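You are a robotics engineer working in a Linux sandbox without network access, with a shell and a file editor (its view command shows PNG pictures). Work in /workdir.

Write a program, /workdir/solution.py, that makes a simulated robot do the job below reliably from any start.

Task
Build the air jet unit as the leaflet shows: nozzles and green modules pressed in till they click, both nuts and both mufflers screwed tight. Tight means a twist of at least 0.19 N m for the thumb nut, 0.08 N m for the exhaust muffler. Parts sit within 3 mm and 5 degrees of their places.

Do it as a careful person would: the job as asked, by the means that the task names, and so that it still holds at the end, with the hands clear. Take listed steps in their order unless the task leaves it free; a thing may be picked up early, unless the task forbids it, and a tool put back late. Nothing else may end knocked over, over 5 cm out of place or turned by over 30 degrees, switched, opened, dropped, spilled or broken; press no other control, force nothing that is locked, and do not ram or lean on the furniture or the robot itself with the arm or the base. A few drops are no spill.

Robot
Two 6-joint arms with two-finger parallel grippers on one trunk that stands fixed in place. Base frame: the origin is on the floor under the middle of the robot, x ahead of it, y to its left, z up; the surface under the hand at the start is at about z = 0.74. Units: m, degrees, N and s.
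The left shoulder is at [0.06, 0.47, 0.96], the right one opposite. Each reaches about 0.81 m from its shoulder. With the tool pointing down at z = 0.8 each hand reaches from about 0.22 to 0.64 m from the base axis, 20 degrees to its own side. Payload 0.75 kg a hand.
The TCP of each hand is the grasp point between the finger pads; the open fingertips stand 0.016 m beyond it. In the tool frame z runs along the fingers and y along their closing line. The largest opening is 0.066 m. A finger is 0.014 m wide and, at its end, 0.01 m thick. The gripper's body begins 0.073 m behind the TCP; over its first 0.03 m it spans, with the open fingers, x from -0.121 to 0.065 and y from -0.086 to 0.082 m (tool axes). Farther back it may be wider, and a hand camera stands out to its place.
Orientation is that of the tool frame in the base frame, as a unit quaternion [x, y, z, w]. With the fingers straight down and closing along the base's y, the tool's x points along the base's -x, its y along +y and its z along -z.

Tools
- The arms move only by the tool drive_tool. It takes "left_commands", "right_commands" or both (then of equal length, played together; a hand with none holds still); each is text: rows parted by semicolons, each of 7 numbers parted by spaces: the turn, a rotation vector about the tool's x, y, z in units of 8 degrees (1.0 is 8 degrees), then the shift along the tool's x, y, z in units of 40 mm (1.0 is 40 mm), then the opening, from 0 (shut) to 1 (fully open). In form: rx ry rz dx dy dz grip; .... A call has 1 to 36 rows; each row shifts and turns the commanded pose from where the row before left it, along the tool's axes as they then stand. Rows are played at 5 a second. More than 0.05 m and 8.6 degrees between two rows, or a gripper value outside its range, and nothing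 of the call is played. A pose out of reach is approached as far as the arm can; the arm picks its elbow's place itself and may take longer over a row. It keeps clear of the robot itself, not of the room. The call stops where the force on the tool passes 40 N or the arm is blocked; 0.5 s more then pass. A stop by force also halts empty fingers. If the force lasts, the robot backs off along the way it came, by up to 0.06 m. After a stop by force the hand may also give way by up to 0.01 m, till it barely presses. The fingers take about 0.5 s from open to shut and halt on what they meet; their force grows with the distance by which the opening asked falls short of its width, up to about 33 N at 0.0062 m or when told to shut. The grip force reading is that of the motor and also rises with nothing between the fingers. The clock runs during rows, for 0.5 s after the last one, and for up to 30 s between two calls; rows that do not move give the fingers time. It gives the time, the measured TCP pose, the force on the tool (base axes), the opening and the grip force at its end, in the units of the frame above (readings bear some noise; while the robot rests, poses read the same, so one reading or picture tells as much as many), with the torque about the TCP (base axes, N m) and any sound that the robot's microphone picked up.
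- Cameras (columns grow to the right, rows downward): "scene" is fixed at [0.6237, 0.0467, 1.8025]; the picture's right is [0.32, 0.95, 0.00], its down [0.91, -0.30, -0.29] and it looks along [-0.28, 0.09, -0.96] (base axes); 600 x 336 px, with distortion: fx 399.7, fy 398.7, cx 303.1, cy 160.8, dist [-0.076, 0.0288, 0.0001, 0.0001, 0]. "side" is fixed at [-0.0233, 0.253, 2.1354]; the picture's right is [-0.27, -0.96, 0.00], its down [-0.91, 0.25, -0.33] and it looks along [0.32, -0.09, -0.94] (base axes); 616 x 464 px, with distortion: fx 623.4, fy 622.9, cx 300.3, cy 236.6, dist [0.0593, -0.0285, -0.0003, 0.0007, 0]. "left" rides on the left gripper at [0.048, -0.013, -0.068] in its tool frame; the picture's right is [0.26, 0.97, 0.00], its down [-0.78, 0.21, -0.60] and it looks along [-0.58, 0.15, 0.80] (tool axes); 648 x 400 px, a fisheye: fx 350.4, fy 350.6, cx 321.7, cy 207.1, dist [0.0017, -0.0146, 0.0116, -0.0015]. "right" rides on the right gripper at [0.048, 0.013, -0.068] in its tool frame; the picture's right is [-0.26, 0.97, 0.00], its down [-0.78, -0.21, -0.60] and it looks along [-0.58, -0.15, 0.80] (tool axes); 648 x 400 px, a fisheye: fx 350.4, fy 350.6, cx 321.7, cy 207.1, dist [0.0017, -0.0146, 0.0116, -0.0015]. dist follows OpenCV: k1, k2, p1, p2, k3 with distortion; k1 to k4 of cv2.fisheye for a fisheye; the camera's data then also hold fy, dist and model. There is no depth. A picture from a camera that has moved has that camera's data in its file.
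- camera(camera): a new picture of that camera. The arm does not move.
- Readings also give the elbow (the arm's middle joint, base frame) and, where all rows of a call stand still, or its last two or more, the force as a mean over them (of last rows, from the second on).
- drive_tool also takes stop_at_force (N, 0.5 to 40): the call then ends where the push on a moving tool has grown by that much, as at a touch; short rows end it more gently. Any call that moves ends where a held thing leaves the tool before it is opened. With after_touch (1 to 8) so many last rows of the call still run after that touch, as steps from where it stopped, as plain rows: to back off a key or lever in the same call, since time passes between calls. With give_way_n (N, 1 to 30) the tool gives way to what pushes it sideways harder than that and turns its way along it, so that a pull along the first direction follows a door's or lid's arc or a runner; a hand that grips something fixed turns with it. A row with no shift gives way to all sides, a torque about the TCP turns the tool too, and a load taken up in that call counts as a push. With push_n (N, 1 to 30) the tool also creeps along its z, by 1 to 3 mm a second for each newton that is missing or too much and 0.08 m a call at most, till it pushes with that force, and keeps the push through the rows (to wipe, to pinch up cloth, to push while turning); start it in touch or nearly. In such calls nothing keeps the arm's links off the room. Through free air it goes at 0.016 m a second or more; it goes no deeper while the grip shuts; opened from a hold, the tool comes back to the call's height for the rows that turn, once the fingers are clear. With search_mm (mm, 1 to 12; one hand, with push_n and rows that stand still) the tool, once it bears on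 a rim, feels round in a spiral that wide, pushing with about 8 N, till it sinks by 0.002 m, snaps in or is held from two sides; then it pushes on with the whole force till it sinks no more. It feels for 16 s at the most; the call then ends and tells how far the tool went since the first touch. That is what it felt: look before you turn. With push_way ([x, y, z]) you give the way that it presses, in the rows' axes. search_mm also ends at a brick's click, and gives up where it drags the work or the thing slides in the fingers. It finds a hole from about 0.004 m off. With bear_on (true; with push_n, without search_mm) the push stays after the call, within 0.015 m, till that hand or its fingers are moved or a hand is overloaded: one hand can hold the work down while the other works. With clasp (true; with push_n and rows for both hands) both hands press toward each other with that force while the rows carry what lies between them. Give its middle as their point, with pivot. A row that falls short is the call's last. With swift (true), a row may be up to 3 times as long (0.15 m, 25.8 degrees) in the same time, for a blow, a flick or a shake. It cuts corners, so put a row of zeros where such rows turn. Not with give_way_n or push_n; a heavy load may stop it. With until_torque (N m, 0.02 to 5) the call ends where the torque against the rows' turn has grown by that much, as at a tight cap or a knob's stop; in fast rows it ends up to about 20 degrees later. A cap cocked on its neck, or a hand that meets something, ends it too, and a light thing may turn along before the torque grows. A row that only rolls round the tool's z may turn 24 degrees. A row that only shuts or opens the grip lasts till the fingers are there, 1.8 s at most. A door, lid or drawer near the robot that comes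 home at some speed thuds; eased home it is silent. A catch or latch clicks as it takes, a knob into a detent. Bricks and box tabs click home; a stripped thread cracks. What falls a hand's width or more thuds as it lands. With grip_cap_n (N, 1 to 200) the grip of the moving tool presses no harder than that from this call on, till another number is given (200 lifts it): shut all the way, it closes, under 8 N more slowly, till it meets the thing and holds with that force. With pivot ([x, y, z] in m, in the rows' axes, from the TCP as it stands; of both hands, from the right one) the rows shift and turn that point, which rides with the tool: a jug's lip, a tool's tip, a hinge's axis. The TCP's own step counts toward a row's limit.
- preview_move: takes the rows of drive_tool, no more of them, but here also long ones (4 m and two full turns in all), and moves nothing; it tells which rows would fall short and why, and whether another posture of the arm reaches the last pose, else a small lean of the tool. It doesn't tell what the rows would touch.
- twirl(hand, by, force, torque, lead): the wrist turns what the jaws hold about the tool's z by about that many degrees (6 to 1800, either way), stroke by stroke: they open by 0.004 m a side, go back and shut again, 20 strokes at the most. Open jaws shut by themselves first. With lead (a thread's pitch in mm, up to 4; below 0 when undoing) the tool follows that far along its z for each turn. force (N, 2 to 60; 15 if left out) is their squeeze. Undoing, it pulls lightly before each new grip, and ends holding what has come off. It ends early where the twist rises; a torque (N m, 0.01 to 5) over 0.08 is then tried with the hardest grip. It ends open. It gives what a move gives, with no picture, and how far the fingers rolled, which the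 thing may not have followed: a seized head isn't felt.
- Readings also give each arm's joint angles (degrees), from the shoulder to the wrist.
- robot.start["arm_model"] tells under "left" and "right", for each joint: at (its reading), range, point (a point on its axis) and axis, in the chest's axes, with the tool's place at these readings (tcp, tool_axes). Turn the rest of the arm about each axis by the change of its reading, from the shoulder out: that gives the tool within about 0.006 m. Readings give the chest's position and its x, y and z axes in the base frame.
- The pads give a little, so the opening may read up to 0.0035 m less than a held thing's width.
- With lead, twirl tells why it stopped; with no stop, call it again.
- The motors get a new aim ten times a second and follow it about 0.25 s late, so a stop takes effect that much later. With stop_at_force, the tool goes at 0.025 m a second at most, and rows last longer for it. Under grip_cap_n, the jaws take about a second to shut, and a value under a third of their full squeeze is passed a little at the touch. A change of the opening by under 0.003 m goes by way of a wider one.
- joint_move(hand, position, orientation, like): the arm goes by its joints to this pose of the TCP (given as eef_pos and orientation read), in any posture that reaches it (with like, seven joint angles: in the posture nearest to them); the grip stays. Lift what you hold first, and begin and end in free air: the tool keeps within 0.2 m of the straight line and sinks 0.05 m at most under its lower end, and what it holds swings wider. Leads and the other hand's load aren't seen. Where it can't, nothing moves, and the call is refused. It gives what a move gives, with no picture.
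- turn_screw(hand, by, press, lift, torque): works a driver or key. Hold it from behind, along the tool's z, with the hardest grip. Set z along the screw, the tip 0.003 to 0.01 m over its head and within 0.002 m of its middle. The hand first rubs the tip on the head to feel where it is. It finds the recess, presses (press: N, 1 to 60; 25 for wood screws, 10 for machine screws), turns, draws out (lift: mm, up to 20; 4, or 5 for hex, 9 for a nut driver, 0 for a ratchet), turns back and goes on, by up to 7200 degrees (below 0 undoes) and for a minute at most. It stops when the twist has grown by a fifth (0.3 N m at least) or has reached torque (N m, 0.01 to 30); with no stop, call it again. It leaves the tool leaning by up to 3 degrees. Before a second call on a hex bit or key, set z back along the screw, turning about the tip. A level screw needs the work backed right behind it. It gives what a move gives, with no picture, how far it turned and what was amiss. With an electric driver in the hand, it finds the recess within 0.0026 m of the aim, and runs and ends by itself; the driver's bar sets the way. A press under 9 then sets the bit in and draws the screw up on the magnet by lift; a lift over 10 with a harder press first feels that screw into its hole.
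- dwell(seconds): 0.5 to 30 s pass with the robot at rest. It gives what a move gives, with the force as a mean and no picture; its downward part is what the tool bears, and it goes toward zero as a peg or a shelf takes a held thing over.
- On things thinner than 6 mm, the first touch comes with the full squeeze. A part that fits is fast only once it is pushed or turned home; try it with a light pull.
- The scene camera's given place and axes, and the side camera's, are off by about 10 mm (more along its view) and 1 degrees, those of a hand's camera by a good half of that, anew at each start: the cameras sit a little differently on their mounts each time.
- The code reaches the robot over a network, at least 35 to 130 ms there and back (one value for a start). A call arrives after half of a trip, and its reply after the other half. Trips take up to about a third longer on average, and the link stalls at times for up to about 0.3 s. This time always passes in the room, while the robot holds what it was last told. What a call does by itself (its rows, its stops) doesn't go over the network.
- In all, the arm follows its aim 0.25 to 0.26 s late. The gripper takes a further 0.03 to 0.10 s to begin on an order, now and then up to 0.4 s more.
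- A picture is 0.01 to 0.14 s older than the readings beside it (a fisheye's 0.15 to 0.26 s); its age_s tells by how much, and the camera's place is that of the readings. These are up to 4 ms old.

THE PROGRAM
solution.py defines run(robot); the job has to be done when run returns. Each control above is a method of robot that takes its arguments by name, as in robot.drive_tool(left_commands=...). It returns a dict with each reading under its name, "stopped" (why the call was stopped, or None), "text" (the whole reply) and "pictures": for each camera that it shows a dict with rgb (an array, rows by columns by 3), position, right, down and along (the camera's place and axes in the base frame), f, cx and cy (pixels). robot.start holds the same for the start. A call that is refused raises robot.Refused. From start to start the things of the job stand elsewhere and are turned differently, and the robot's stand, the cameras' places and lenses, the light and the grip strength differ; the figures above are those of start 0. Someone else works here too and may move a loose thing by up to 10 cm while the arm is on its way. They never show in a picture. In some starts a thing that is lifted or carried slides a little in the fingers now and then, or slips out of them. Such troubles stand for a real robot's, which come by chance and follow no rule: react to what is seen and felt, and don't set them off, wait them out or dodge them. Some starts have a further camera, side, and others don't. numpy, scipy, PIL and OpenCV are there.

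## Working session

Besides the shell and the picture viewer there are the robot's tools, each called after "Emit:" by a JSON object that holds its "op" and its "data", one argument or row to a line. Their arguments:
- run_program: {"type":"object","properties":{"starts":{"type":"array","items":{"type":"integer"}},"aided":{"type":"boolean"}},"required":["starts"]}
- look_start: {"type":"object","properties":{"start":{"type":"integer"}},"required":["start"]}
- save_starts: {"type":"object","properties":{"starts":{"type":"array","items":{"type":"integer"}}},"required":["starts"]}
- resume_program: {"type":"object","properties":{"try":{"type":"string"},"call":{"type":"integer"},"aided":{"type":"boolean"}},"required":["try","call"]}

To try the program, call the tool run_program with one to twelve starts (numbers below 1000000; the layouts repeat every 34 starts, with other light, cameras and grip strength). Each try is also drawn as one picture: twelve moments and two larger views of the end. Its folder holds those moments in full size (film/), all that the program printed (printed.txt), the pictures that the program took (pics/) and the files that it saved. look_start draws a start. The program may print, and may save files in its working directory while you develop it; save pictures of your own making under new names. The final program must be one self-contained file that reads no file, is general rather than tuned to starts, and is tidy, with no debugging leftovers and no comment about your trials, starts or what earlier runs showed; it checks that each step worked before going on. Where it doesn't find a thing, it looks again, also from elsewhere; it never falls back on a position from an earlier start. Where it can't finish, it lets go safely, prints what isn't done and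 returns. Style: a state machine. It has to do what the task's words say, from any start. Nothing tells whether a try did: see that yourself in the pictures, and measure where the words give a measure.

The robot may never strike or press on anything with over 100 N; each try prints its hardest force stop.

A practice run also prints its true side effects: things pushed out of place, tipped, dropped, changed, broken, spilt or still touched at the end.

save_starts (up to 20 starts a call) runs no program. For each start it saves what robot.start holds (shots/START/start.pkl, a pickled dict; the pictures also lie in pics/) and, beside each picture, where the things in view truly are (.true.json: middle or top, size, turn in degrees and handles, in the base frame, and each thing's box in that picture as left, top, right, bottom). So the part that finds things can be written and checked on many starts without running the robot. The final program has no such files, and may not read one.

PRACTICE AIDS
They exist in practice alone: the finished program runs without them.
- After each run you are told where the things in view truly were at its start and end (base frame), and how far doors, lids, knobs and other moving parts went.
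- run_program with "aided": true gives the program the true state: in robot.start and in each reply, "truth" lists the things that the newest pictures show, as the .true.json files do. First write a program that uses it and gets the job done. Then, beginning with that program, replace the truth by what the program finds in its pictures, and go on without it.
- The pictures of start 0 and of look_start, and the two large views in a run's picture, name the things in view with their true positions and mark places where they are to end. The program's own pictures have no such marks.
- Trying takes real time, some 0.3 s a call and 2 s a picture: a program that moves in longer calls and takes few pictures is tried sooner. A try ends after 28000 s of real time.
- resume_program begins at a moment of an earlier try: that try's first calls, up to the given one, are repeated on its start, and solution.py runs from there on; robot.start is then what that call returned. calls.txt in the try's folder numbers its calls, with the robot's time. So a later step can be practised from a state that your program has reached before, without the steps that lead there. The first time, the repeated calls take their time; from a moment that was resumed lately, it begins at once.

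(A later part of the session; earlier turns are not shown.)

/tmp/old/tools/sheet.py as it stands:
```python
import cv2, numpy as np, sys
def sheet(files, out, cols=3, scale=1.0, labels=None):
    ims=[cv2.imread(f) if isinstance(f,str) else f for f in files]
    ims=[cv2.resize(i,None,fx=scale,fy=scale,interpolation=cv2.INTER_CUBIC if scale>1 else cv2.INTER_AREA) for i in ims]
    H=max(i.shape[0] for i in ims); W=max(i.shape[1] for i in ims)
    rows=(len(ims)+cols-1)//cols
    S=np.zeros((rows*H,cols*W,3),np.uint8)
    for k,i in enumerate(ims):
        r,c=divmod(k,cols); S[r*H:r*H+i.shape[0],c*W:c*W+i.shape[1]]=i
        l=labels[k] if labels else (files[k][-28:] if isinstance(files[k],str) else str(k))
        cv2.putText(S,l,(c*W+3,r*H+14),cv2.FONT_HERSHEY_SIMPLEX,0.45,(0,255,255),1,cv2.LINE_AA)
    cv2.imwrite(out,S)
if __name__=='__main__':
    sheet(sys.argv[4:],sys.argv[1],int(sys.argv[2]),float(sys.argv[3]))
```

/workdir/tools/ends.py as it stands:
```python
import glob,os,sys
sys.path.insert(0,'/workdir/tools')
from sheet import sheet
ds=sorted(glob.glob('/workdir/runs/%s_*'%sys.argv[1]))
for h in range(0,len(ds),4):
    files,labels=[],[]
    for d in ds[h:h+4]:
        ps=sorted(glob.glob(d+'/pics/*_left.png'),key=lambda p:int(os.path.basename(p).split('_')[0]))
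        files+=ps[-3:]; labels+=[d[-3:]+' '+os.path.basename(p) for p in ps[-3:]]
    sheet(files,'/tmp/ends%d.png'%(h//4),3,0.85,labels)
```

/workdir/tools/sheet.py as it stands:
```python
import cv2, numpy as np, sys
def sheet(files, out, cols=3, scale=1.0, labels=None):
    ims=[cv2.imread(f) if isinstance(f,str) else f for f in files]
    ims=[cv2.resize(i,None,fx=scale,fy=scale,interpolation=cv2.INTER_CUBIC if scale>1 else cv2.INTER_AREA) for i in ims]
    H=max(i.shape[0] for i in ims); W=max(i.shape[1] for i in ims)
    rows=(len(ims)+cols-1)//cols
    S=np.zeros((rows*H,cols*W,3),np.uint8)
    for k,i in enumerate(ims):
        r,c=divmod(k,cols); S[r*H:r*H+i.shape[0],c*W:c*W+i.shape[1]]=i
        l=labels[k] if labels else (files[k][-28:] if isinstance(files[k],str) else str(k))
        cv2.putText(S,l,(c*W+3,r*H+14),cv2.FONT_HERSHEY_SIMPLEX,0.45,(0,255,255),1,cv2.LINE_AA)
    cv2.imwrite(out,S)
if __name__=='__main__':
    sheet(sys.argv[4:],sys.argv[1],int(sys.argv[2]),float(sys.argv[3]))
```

```bash
cd /workdir; for s in 263 268; do ls runs/034_start$s/pics/*.png | xargs -n1 basename | sort -n | tail -$([ $s = 263 ] && echo 14 || echo 75) | tr '\n' ' '; echo; done; tail -42 runs/034_start263/calls.txt | grep camera | tr '\n' ';'; python3 tools/sheet.py /tmp/a.png 3 0.85 $(ls runs/034_start263/pics/*_left.png | sort -t/ -k4 -n | tail -10 | head -9)
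```

```text
290_left.png 298_left.png 301_left.png 304_left.png 312_left.png 316_left.png 322_left.png 329_left.png 331_left.png 332_left.png 336_left.png 337_left.png 341_left.png 344_left.png 
481_left.png 484_left.png 488_left.png 492_left.png 494_left.png 498_scene.png 501_left.png 503_left.png 508_right.png 513_left.png 516_left.png 519_left.png 522_left.png 525_left.png 531_right.png 536_left.png 539_left.png 541_left.png 543_left.png 545_left.png 547_left.png 550_left.png 552_left.png 555_left.png 559_left.png 562_left.png 565_left.png 568_left.png 571_left.png 574_left.png 578_left.png 581_left.png 585_scene.png 588_right.png 593_left.png 596_left.png 599_left.png 604_right.png 610_left.png 613_left.png 616_left.png 620_left.png 622_left.png 627_scene.png 630_left.png 632_left.png 637_right.png 642_left.png 645_left.png 648_left.png 651_left.png 653_left.png 656_left.png 661_right.png 667_left.png 670_left.png 672_left.png 674_left.png 676_left.png 678_left.png 681_left.png 684_left.png 687_left.png 690_left.png 694_left.png 697_left.png 700_left.png 703_left.png 706_left.png 709_left.png 713_scene.png 716_right.png 721_left.png 724_left.png 727_left.png 
275 530.8 s camera;278 537.5 s camera;284 545.2 s camera;291 557.0 s camera;293 560.1 s camera;294 560.3 s camera;297 566.5 s camera;298 566.6 s camera;302 572.7 s camera;305 578.0 s camera;
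```

View /tmp/a.png

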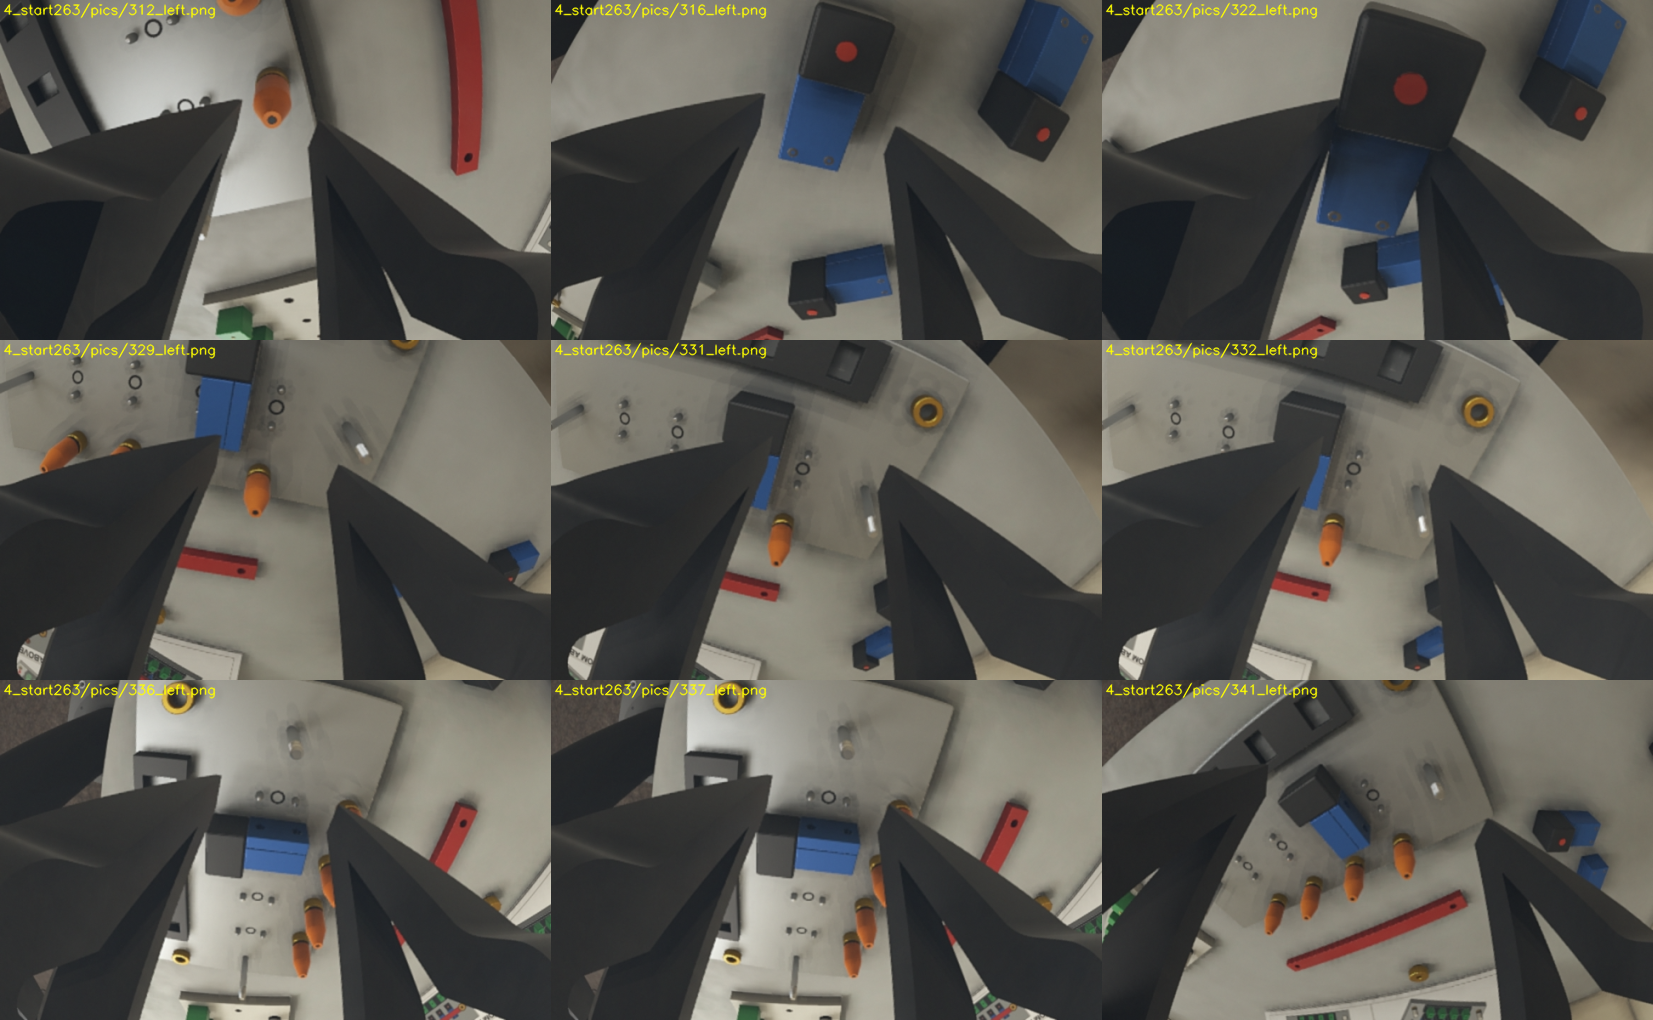

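View /workdir/runs/034_start268/film.png

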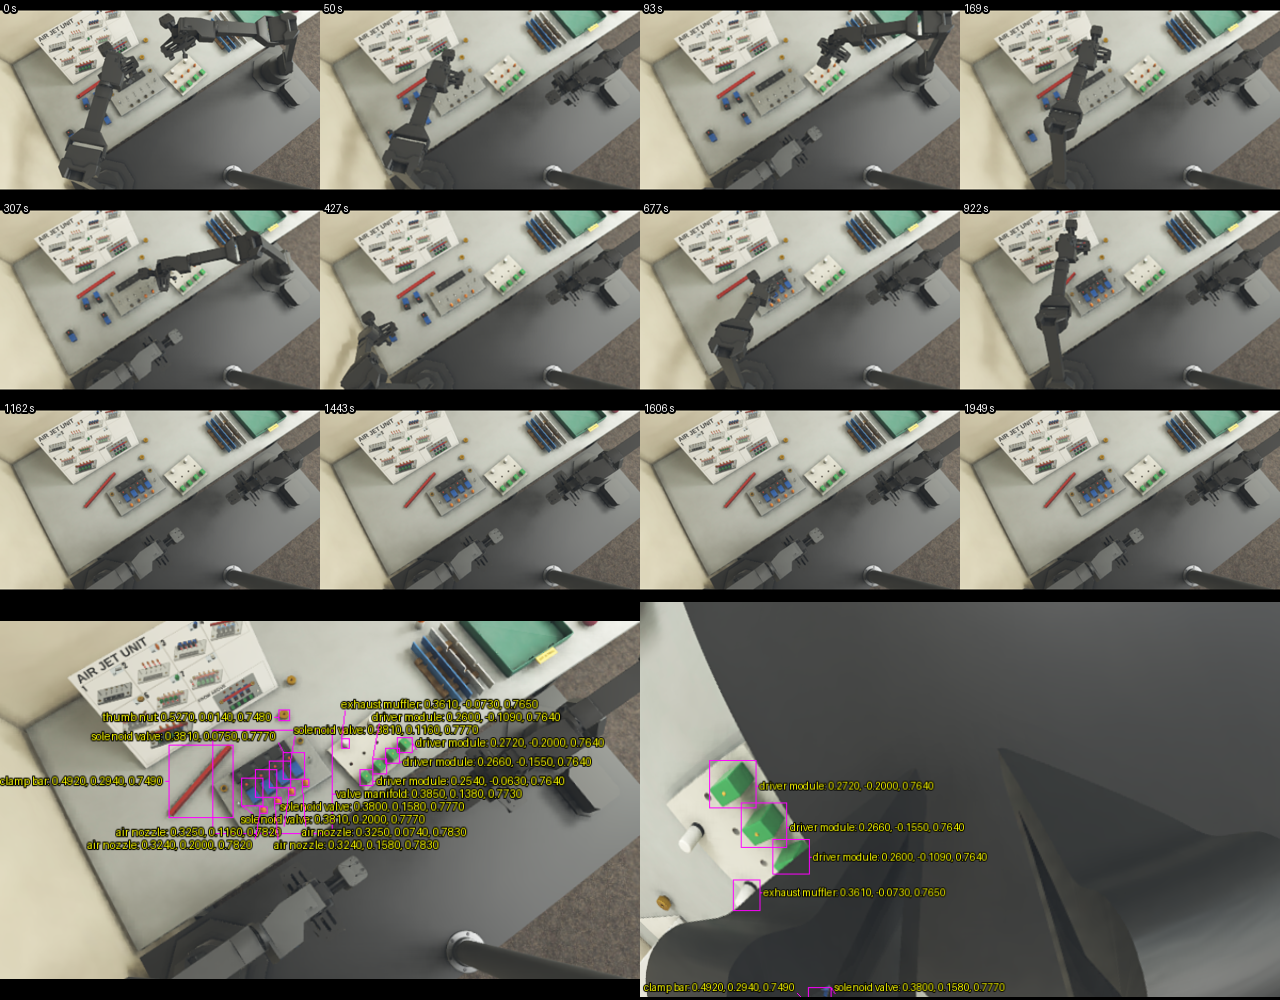

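```bash
cd /workdir && cat tools/tsurvey.py; cat tools/tplan.py | head -50; cat runs/034_start268/pics/488_left.json | head -c 700; python3 tools/sheet.py /tmp/a.png 4 0.64 $(for n in 473 476 481 484 488 492 494 501 503 545 547 578 581 721 724 727; do ls runs/034_start268/pics/${n}_*.png 2>/dev/null; done); ls runs/034_start268/pics/4[4-8]*.png
```

```text
"""Replays survey and calibration on a run's recorded pictures."""
import sys,time; sys.path[:0]=['/workdir/src','/workdir/tools']
from pic import *
import h_sight,k_bench,i_find
from truth import things
LOGS=[]
for m in (h_sight,k_bench,i_find): m.log=lambda *a:LOGS.append(a)
class Out(Exception): pass
class Replay(Bench):
    def __init__(b,run,which=0):
        L=open(f'/workdir/runs/{run}/log.txt').read().split('\n')
        b.belief=Belief(); b.arms=[]
        for name in SIDES:
            a=Arm.__new__(Arm); a.belief,a.name,a.side,a.load=b.belief,name,SIDES[name],None
            a.shoulder=np.array([.06,.47*a.side,.96]); a.errors,a.wander=b.belief.add(JOINT_ERROR),b.belief.add(WANDER); a.joints=np.zeros(6); a.width=.066
            a.mount=nominal_mount(a.side); b.arms.append(a)
        b.parked,b.things,b.avoided,b.known=set(),[],[],np.zeros((0,3))
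        b.overview_error=np.eye(4); b.overview=load(pics(run,'scene')[1]); b.overview_fresh=True; b.chart()
        P=[p for p in pics(run) if p.endswith(('left','right')) and not p.split('/')[-1].startswith('000')]
        J={}; b.rec={}; state=None; b.mounts={}
        for l in L:
            if re.match(r' +J ',l): J[l.split()[2]]=nums(l)
            if l.startswith('STATE'):
                state=l.split()[1]
                if state in b.rec or state not in('survey','calibrate'): break
                b.rec[state]=[]
            if l.startswith('mount'): b.mounts[l.split()[1]]=nominal_mount(SIDES[l.split()[1]])@nudge(nums(l)[1:]*np.repeat([MM,DEG],3))
            if l.startswith('   pic '):
                hand=l.split()[-1]; v=J[hand[0]]; b.rec[state].append((hand,P[int(l.split()[1])-1],v[2:8]*DEG,v[-1]*MM))
        o=nums([l for l in L if l.startswith('offsets')][-1]); b.final=o[12:16].reshape(2,2); b.off=o[:12]
        b.queue=b.rec['survey']
    def view(b,arm,point,height,roll=0,pitch=0):
        if not b.queue or b.queue[0][0]!=arm.name: raise Out
        _,p,j,w=b.queue.pop(0)
        b.belief.fade(arm.wander,WANDER,0); arm.joints,arm.width=j,w
        return load(p)
    def look_down(b): pass
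def replay(run,cal=True):
    run,_,seed=run.partition(':'); b=Replay(run)
    if seed:
        d=np.random.default_rng(int(seed)+int(run.split('start')[1])*10).normal(size=(2,6))*JOINT_ERROR*0.45
        for k in b.rec: b.rec[k]=[(h,p,j+d[int(h=='right')],w) for h,p,j,w in b.rec[k]]
        b.off=b.off-d.ravel()/DEG; b.queue=b.rec['survey']; run+=':'+seed
    pass; LOGS.clear(); t0=time.time()
    k_bench.find_mount=lambda m,s:b.mounts['left' if np.allclose(m,nominal_mount(1)) else 'right']
    T=[Thing(b.belief,MANIFOLD,[]),Thing(b.belief,TRAY,[Part(kind,at) for kind,at in TRAY_SEATS])]
    line='%-15s'%run
    try:
        for t,f in zip(T,b.final):
            ok=b.find(t); line+=' %s %4.0fmm %.2f/%3d'%(t.kind.name[:4],norm(t.at()[:2,3]/MM-f),*[a[2:4] for a in LOGS if a[0]=='   obs'][-1])
        if cal:
            b.queue=b.rec['calibrate']; ok=b.calibrate()
            passes=[i for i,a in enumerate(LOGS) if a[0]=='offsets']
            sc=[a[2] for a in LOGS[passes[-2]:passes[-1]] if a[0]=='   obs']
            line+=' | %s %d '%(ok,len(passes))+' '.join('%2d'%min(99,s*100) for s in sc)+' | %4.1f'%np.abs(np.r_[b.arms[0].offsets(),b.arms[1].offsets()]/DEG-b.off).max()
    except Out: line+=' OUT OF PICTURES'
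    return line+' %.0fs'%(time.time()-t0)
if '-a' in sys.argv:
    plain=h_sight.match
    def aliased(picture,camera,bodies,others,pivot,spread,start=np.zeros(6),search=True):
        fit=plain(picture,camera,bodies,others,pivot,spread,start,search)
        if search and np.trace(spread[:2,:2])>(11*MM)**2:
            d=(42,0,0) if bodies[0].solids is MANIFOLD.solids else (0,46,0)
            return plain(picture,camera,bodies,others,pivot,spread,fit.step+np.r_[bodies[0].at[:3,:3]@d*MM,0,0,0]*np.random.choice([-1,1]),False)
        return fit
    h_sight.match=aliased
if __name__=='__main__':
    cv2.setNumThreads(1)
    for run in [a for a in sys.argv[1:] if a[0]!='-']:
        try: print(replay(run,'-n' not in sys.argv),flush=True)
        except Exception as e: print(run,'ERR',repr(e),flush=True)
        if '-v' in sys.argv:
            for a in LOGS: print(*[np.round(x,2) if isinstance(x,(np.ndarray,float)) else x for x in a])
import sys,pickle,json,time; sys.path[:0]=['/workdir/src','/workdir/tools']
from j_plan import *
import i_find; i_find.log=lambda *a:None
from truth import things
class A:
    failed_at = []
    def __init__(s,n): s.name=n;s.side=SIDES[n];s.shoulder=np.array([.06,.47*SIDES[n],.96])
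    def offsets(s): return np.zeros(6)
arms=[A('left'),A('right')]
def layout(s):
    T=things(s);g=lambda n:[flat(*t['centre'][:2],TABLE,t['yaw']*DEG) for t in T if t['name']==n]
    M=g('valve manifold')[0]@spot(0,-2.5,0);nz=g('air nozzle');tray=flat(*np.mean([a[:3,3] for a in nz],0),yaw_of(nz[0])+math.pi)
    parts=[(k,tray@a) for k,a in TRAY_SEATS]+[(VALVE,a) for a in g('solenoid valve')]+[(BAR,a) for a in g('clamp bar')]+[(NUT,a) for a in g('thumb nut')]
    d=pickle.load(open(f'/workdir/shots/{s}/start.pkl','rb'));p=Picture(d['pictures']['scene'])
    c=[a for a in sightings(p,p.given,(),Thing(Belief(),NUT),.6) if norm((a-parts[-1][1])[:2,3])>.04]
    parts.append((NUT,c[0] if c else tray@spot(110,0,0)))
    fixed=[Body(MANIFOLD.solids,M),Body(TRAY.solids,tray)]
    pts=corners_of(fixed+[Body(k.solids,a) for k,a in parts])
    m=np.zeros(BENCH_SHAPE,np.uint8);cv2.fillConvexPoly(m,convex_patch(pts),1,shift=4)
    P=bench_points(TABLE);tab=(cv2.dilate(m,disc(.03))>0)|((P[...,0]>pts[:,0].min())&(P[...,0]<.70)&(P[...,1]>-.3)&(P[...,1]<.62))
    st=P[::10,::10][cv2.erode(tab.astype(np.uint8),disc(.016))[::10,::10]>0]
    return M,tray,parts,fixed,airspace_over(tab.astype(np.uint8)),[pose(p) for p in st if p[0]<.62]
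def follow(kind,place,seat,room,stands,toppled=False):
    R=Route(arms,room,kind,seat,stands,toppled);txt=''
    for hop in range(6):
        pr,arm,g,tw=R.pick(place)
        if pr>3 and place[2,3]<.76 and kind in (BAR,NUT,VALVE):
            r=min((r for a in arms for r in (rakes if kind is BAR else tugs)(a,R,place)),key=lambda r:r.price,default=None)
            if r and r.price<pr: txt+='(%.1f rake %.1f %s%d %.0f)'%(pr,r.price,r.arm.name[0],round(tilt_of(r.start)/DEG),norm((r.end-r.start)[:3,3])/MM); place=r.leaves; continue
        if hop==0: txt='%.1f'%pr
        if not np.isfinite(pr): break
        _,place,done=R.drop(arm,g);txt+='%s%d%s'%(arm.name[0].upper(),round(tilt_of(g.at)/DEG)*(-1 if g.at[2,0]>0.01 else 1),('*' if g.price else '')+('' if done else '~' if lean_of(place)>.2 else '^' if place[2,3]>.75 else '_%d'%(place[0,3]*100) if kind is NUT else '_'))
        if done and kind is NOZZLE: txt+='<%d'%math.degrees(math.acos(min(1,abs(unit((place@g.at)[:2,0])@unit((place[:3,3]-arm.shoulder)[:2])))))
        if done: break
    return txt
if __name__=='__main__':
  only=[a for a in sys.argv[1:] if not a.isdigit()]
  for s in [int(a) for a in sys.argv[1:] if a.isdigit()]:
    M,tray,parts,fixed,air,st=layout(s);out=[];t0=time.time();rng=np.random.default_rng(s)
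    for kind,seat in UNIT_SEATS:
        cand=[i for i,(k,a) in enumerate(parts) if k is kind];i=min(cand,key=lambda i:norm(parts[i][1][:2,3]-arms[0].shoulder[:2]));place=parts.pop(i)[1]
        room=Room(fixed+[Body(k.solids,a) for k,a in parts],air)
        stands=st+([M@l for l in UNIT_LEDGES] if kind not in(VALVE,BAR) else [])
        if 'fall' in only:
            if len(cand)==2 or kind is BAR:
                rest=level_rests(kind)[rng.integers(1,len(level_rests(kind)))] if kind is not NOZZLE and kind is not MUFFLER else lying_rests(kind)[0]
                at=flat(*place[:2,3],TABLE+(.0139 if kind in(NOZZLE,MODULE,MUFFLER) else 0),rng.uniform(0,6.3))@rest
                t1=time.time(); out.append(kind.name[:2]+'[%d]'%(lean_of(at)/DEG+.5)+follow(kind,at,M@seat,room,stands,True)+'(%.0fs)'%(time.time()-t1))
        elif not only or kind.name in only: out.append(kind.name[:2]+follow(kind,place,M@seat,room,stands))
        if kind in (NUT,MUFFLER):
{"position": [0.4972, 0.4839, 1.0286], "right": [-0.3281, 0.9433, -0.0504], "down": [0.7613, 0.2956, 0.5771], "along": [0.5593, 0.1509, -0.8151], "f": 350.4, "cx": 321.7, "cy": 207.1, "fy": 350.6, "dist": [0.0017, -0.0146, 0.0116, -0.0015], "model": "fisheye", "age_s": 0.196}runs/034_start268/pics/440_left.png
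runs/034_start268/pics/444_left.png
runs/034_start268/pics/447_left.png
runs/034_start268/pics/450_left.png
runs/034_start268/pics/453_left.png
runs/034_start268/pics/459_right.png
runs/034_start268/pics/464_left.png
runs/034_start268/pics/467_left.png
runs/034_start268/pics/471_left.png
runs/034_start268/pics/476_right.png
runs/034_start268/pics/481_left.png
runs/034_start268/pics/484_left.png
runs/034_start268/pics/488_left.png
```

View /tmp/a.png

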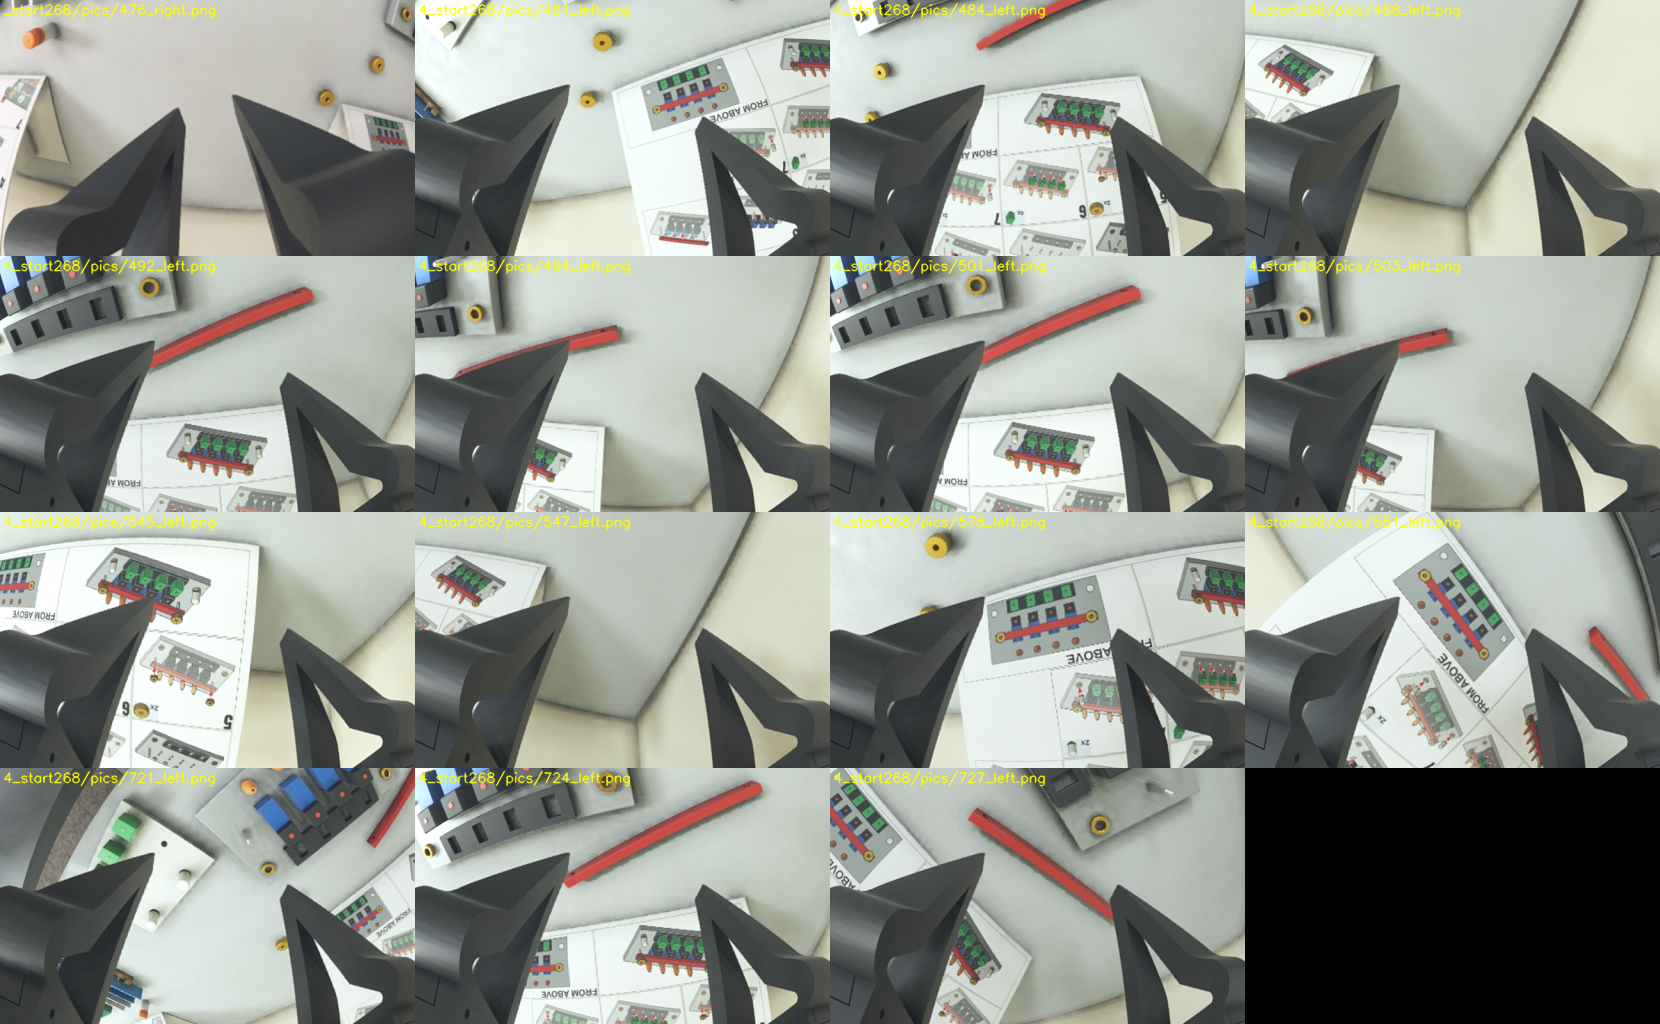

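Emit:
{"op": "save_starts", "data": {
  "starts": [263,268]
}}

```text
shots/263: start.pkl, pics/000_scene.true.json, pics/000_right.true.json, pics/000_left.true.json, pics/000_side.true.json
shots/268: start.pkl, pics/000_scene.true.json, pics/000_right.true.json, pics/000_left.true.json, pics/000_side.true.json
```

```bash
cd /workdir && cat tools/pic.py; ls runs/034_start268/pics/*.png | xargs -n1 basename | sort -n | tr '\n' ' ' | sed 's/.png//g; s/_left/L/g; s/_right/R/g'; echo; ls *.py patches 2>/dev/null; ls /tmp/*patch* /tmp/p_*.py 2>/dev/null; python3 tools/sheet.py /tmp/a.png 4 0.6 $(ls runs/034_start268/pics/*_left.png | sort -t/ -k4 -n | awk -F/ '{n=$4+0} n>=400 && n<=453' | tail -12)
```

```text
import sys,json,glob; sys.path[:0]=['/workdir/src','/workdir/tools']
from k_bench import *
from PIL import Image
from sheet import sheet
def load(path):
    j=json.load(open(path+'.json')); j['rgb']=np.array(Image.open(path+'.png').convert('RGB')); return Picture(j)
def pics(run,cam=''):
    return sorted((p[:-4] for p in glob.glob(f'/workdir/runs/{run}/pics/*{cam}.png')),key=lambda p:int(p.split('/')[-1].split('_')[0]))
def flatview(p,known=np.zeros((0,3))):
    v=TopView(p,p.given,TABLE)
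    t=bare_table(v,known)
    im=np.clip(v.rgb[...,::-1]*255*v.seen[...,None],0,255).astype(np.uint8).copy()
    c,_=cv2.findContours(t,cv2.RETR_LIST,cv2.CHAIN_APPROX_NONE); cv2.drawContours(im,c,-1,(0,255,255),1)
    return np.ascontiguousarray(im[::-1,::-1])
import re
KINDS={k.name:k for k in (NOZZLE,VALVE,BAR,NUT,MODULE,MUFFLER,MANIFOLD,TRAY)}
def nums(l): return np.array(re.findall(r'-?\d+\.?\d*(?:e-?\d+)?',l),float)
def shot_of(run,number):
    """picture, approximate true camera pose, tool, width, manifold pose for the run's hand picture of that number"""
    L=open(f'/workdir/runs/{run}/log.txt').read().split('\n')
    mounts={l.split()[1]:nominal_mount(SIDES[l.split()[1]])@nudge(nums(l)[1:]*np.repeat([MM,DEG],3)) for l in L if l.startswith('mount')}
    o=nums([l for l in L if l.startswith('offsets')][-1]); off=dict(left=o[:6]*DEG,right=o[6:12]*DEG)
    yaw=nums([l for l in L if l.startswith('found manifold')][0])[2]*DEG
    k=next(i for i,l in enumerate(L) if l.startswith('   pic %d '%number)); hand=L[k].split()[-1]
    j=[l for l in L[:k] if re.match(r' +J \d+ '+hand[0],l)][-1]; v=nums(j)
    tool=forward(np.array([.06,.47*SIDES[hand],.96]),v[2:8]*DEG+off[hand])
    P=[p for p in pics(run) if p.endswith(('left','right')) and not p.split('/')[-1].startswith('000')]
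    return load(P[number-1]),tool@mounts[hand],tool,v[-1]*MM,flat(o[12]*MM,o[13]*MM,TABLE,yaw),mounts[hand]
def unit_bodies(at,upto): return [Body(MANIFOLD.solids,at)]+[Body(k.solids,at@s) for k,s in UNIT_SEATS[:upto]]
000L 000R 000_scene 000_side 010_scene 014L 020R 028L 031L 035L 039L 043L 047L 053R 057R 061R 065R 069R 073R 079L 082L 084L 088L 090L 094L 100R 106L 114L 117L 121L 129L 133L 138L 141L 145L 149L 156L 162R 167R 171R 182L 187L 190L 194L 202L 208R 213R 216R 227L 232L 236L 240L 247L 251L 255L 258L 262L 267L 271L 274L 280L 283L 287L 291L 295L 298L 301L 305L 311L 314L 321L 325L 328L 331L 336L 339L 346L 350L 357L 360L 365L 369L 373L 376L 388L 391L 395L 404L 407L 411L 420L 423L 428_scene 431L 434L 437L 440L 444L 447L 450L 453L 459R 464L 467L 471L 476R 481L 484L 488L 492L 494L 498_scene 501L 503L 508R 513L 516L 519L 522L 525L 531R 536L 539L 541L 543L 545L 547L 550L 552L 555L 559L 562L 565L 568L 571L 574L 578L 581L 585_scene 588R 593L 596L 599L 604R 610L 613L 616L 620L 622L 627_scene 630L 632L 637R 642L 645L 648L 651L 653L 656L 661R 667L 670L 672L 674L 676L 678L 681L 684L 687L 690L 694L 697L 700L 703L 706L 709L 713_scene 716R 721L 724L 727L 
build.py
exp.py
probe.py
solution.py
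/tmp/p_body.py
```

View /tmp/a.png

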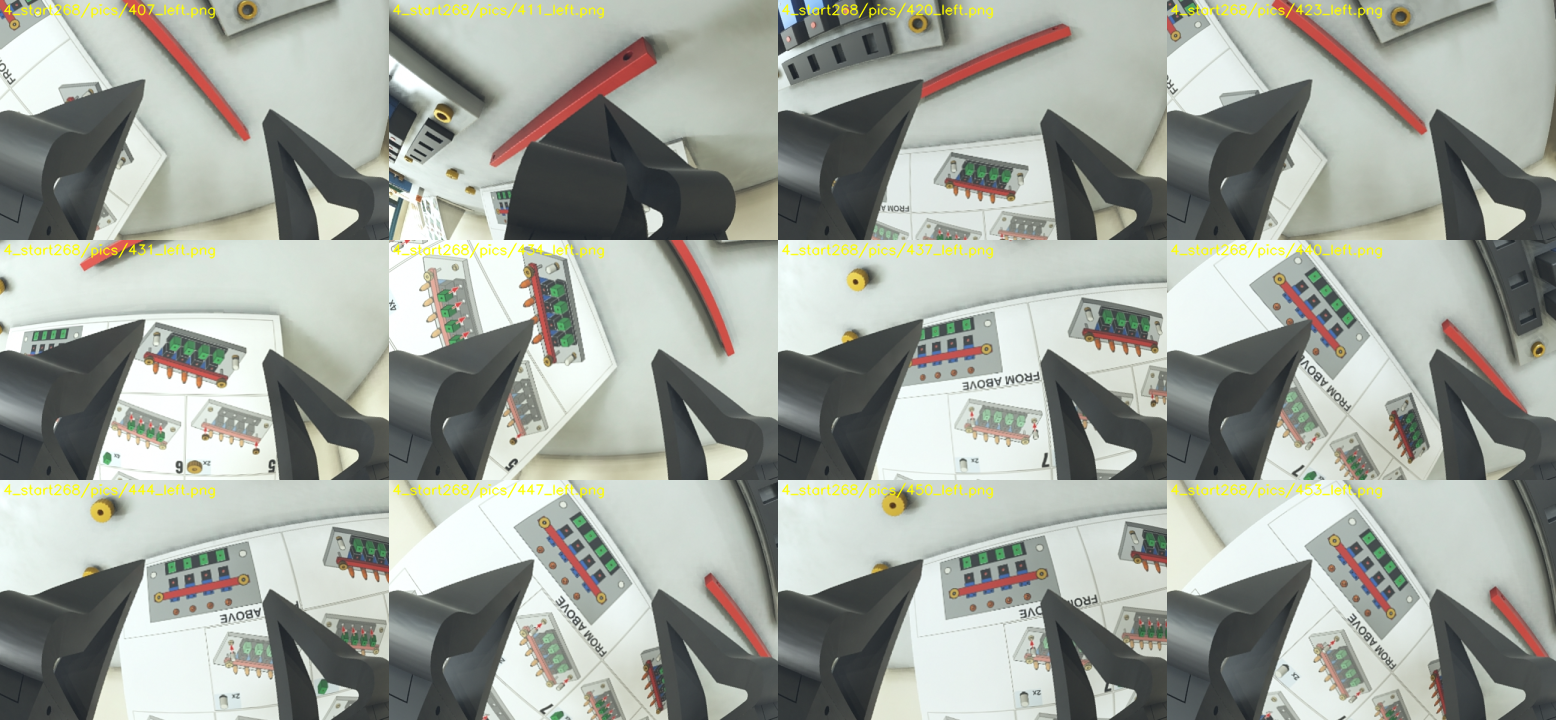

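```bash
cd /workdir && cmp solution.py /tmp/sol_033.py && echo same && wc -l solution.py src/* && python3 tools/ends.py 034
```

```text
same
   2414 solution.py
      0 src/__pycache__
     40 src/_dev.py
    159 src/a_geom.py
    228 src/b_vision.py
     75 src/c_kin.py
     56 src/d_hand.py
     57 src/e_parts.py
     88 src/f_world.py
    198 src/g_arm.py
     87 src/h_sight.py
      5 src/head.txt
    136 src/i_find.py
     96 src/i_lost.py
    306 src/j_plan.py
    292 src/k_bench.py
    688 src/l_job.py
   4925 totalwc: src/__pycache__: Is a directory
```

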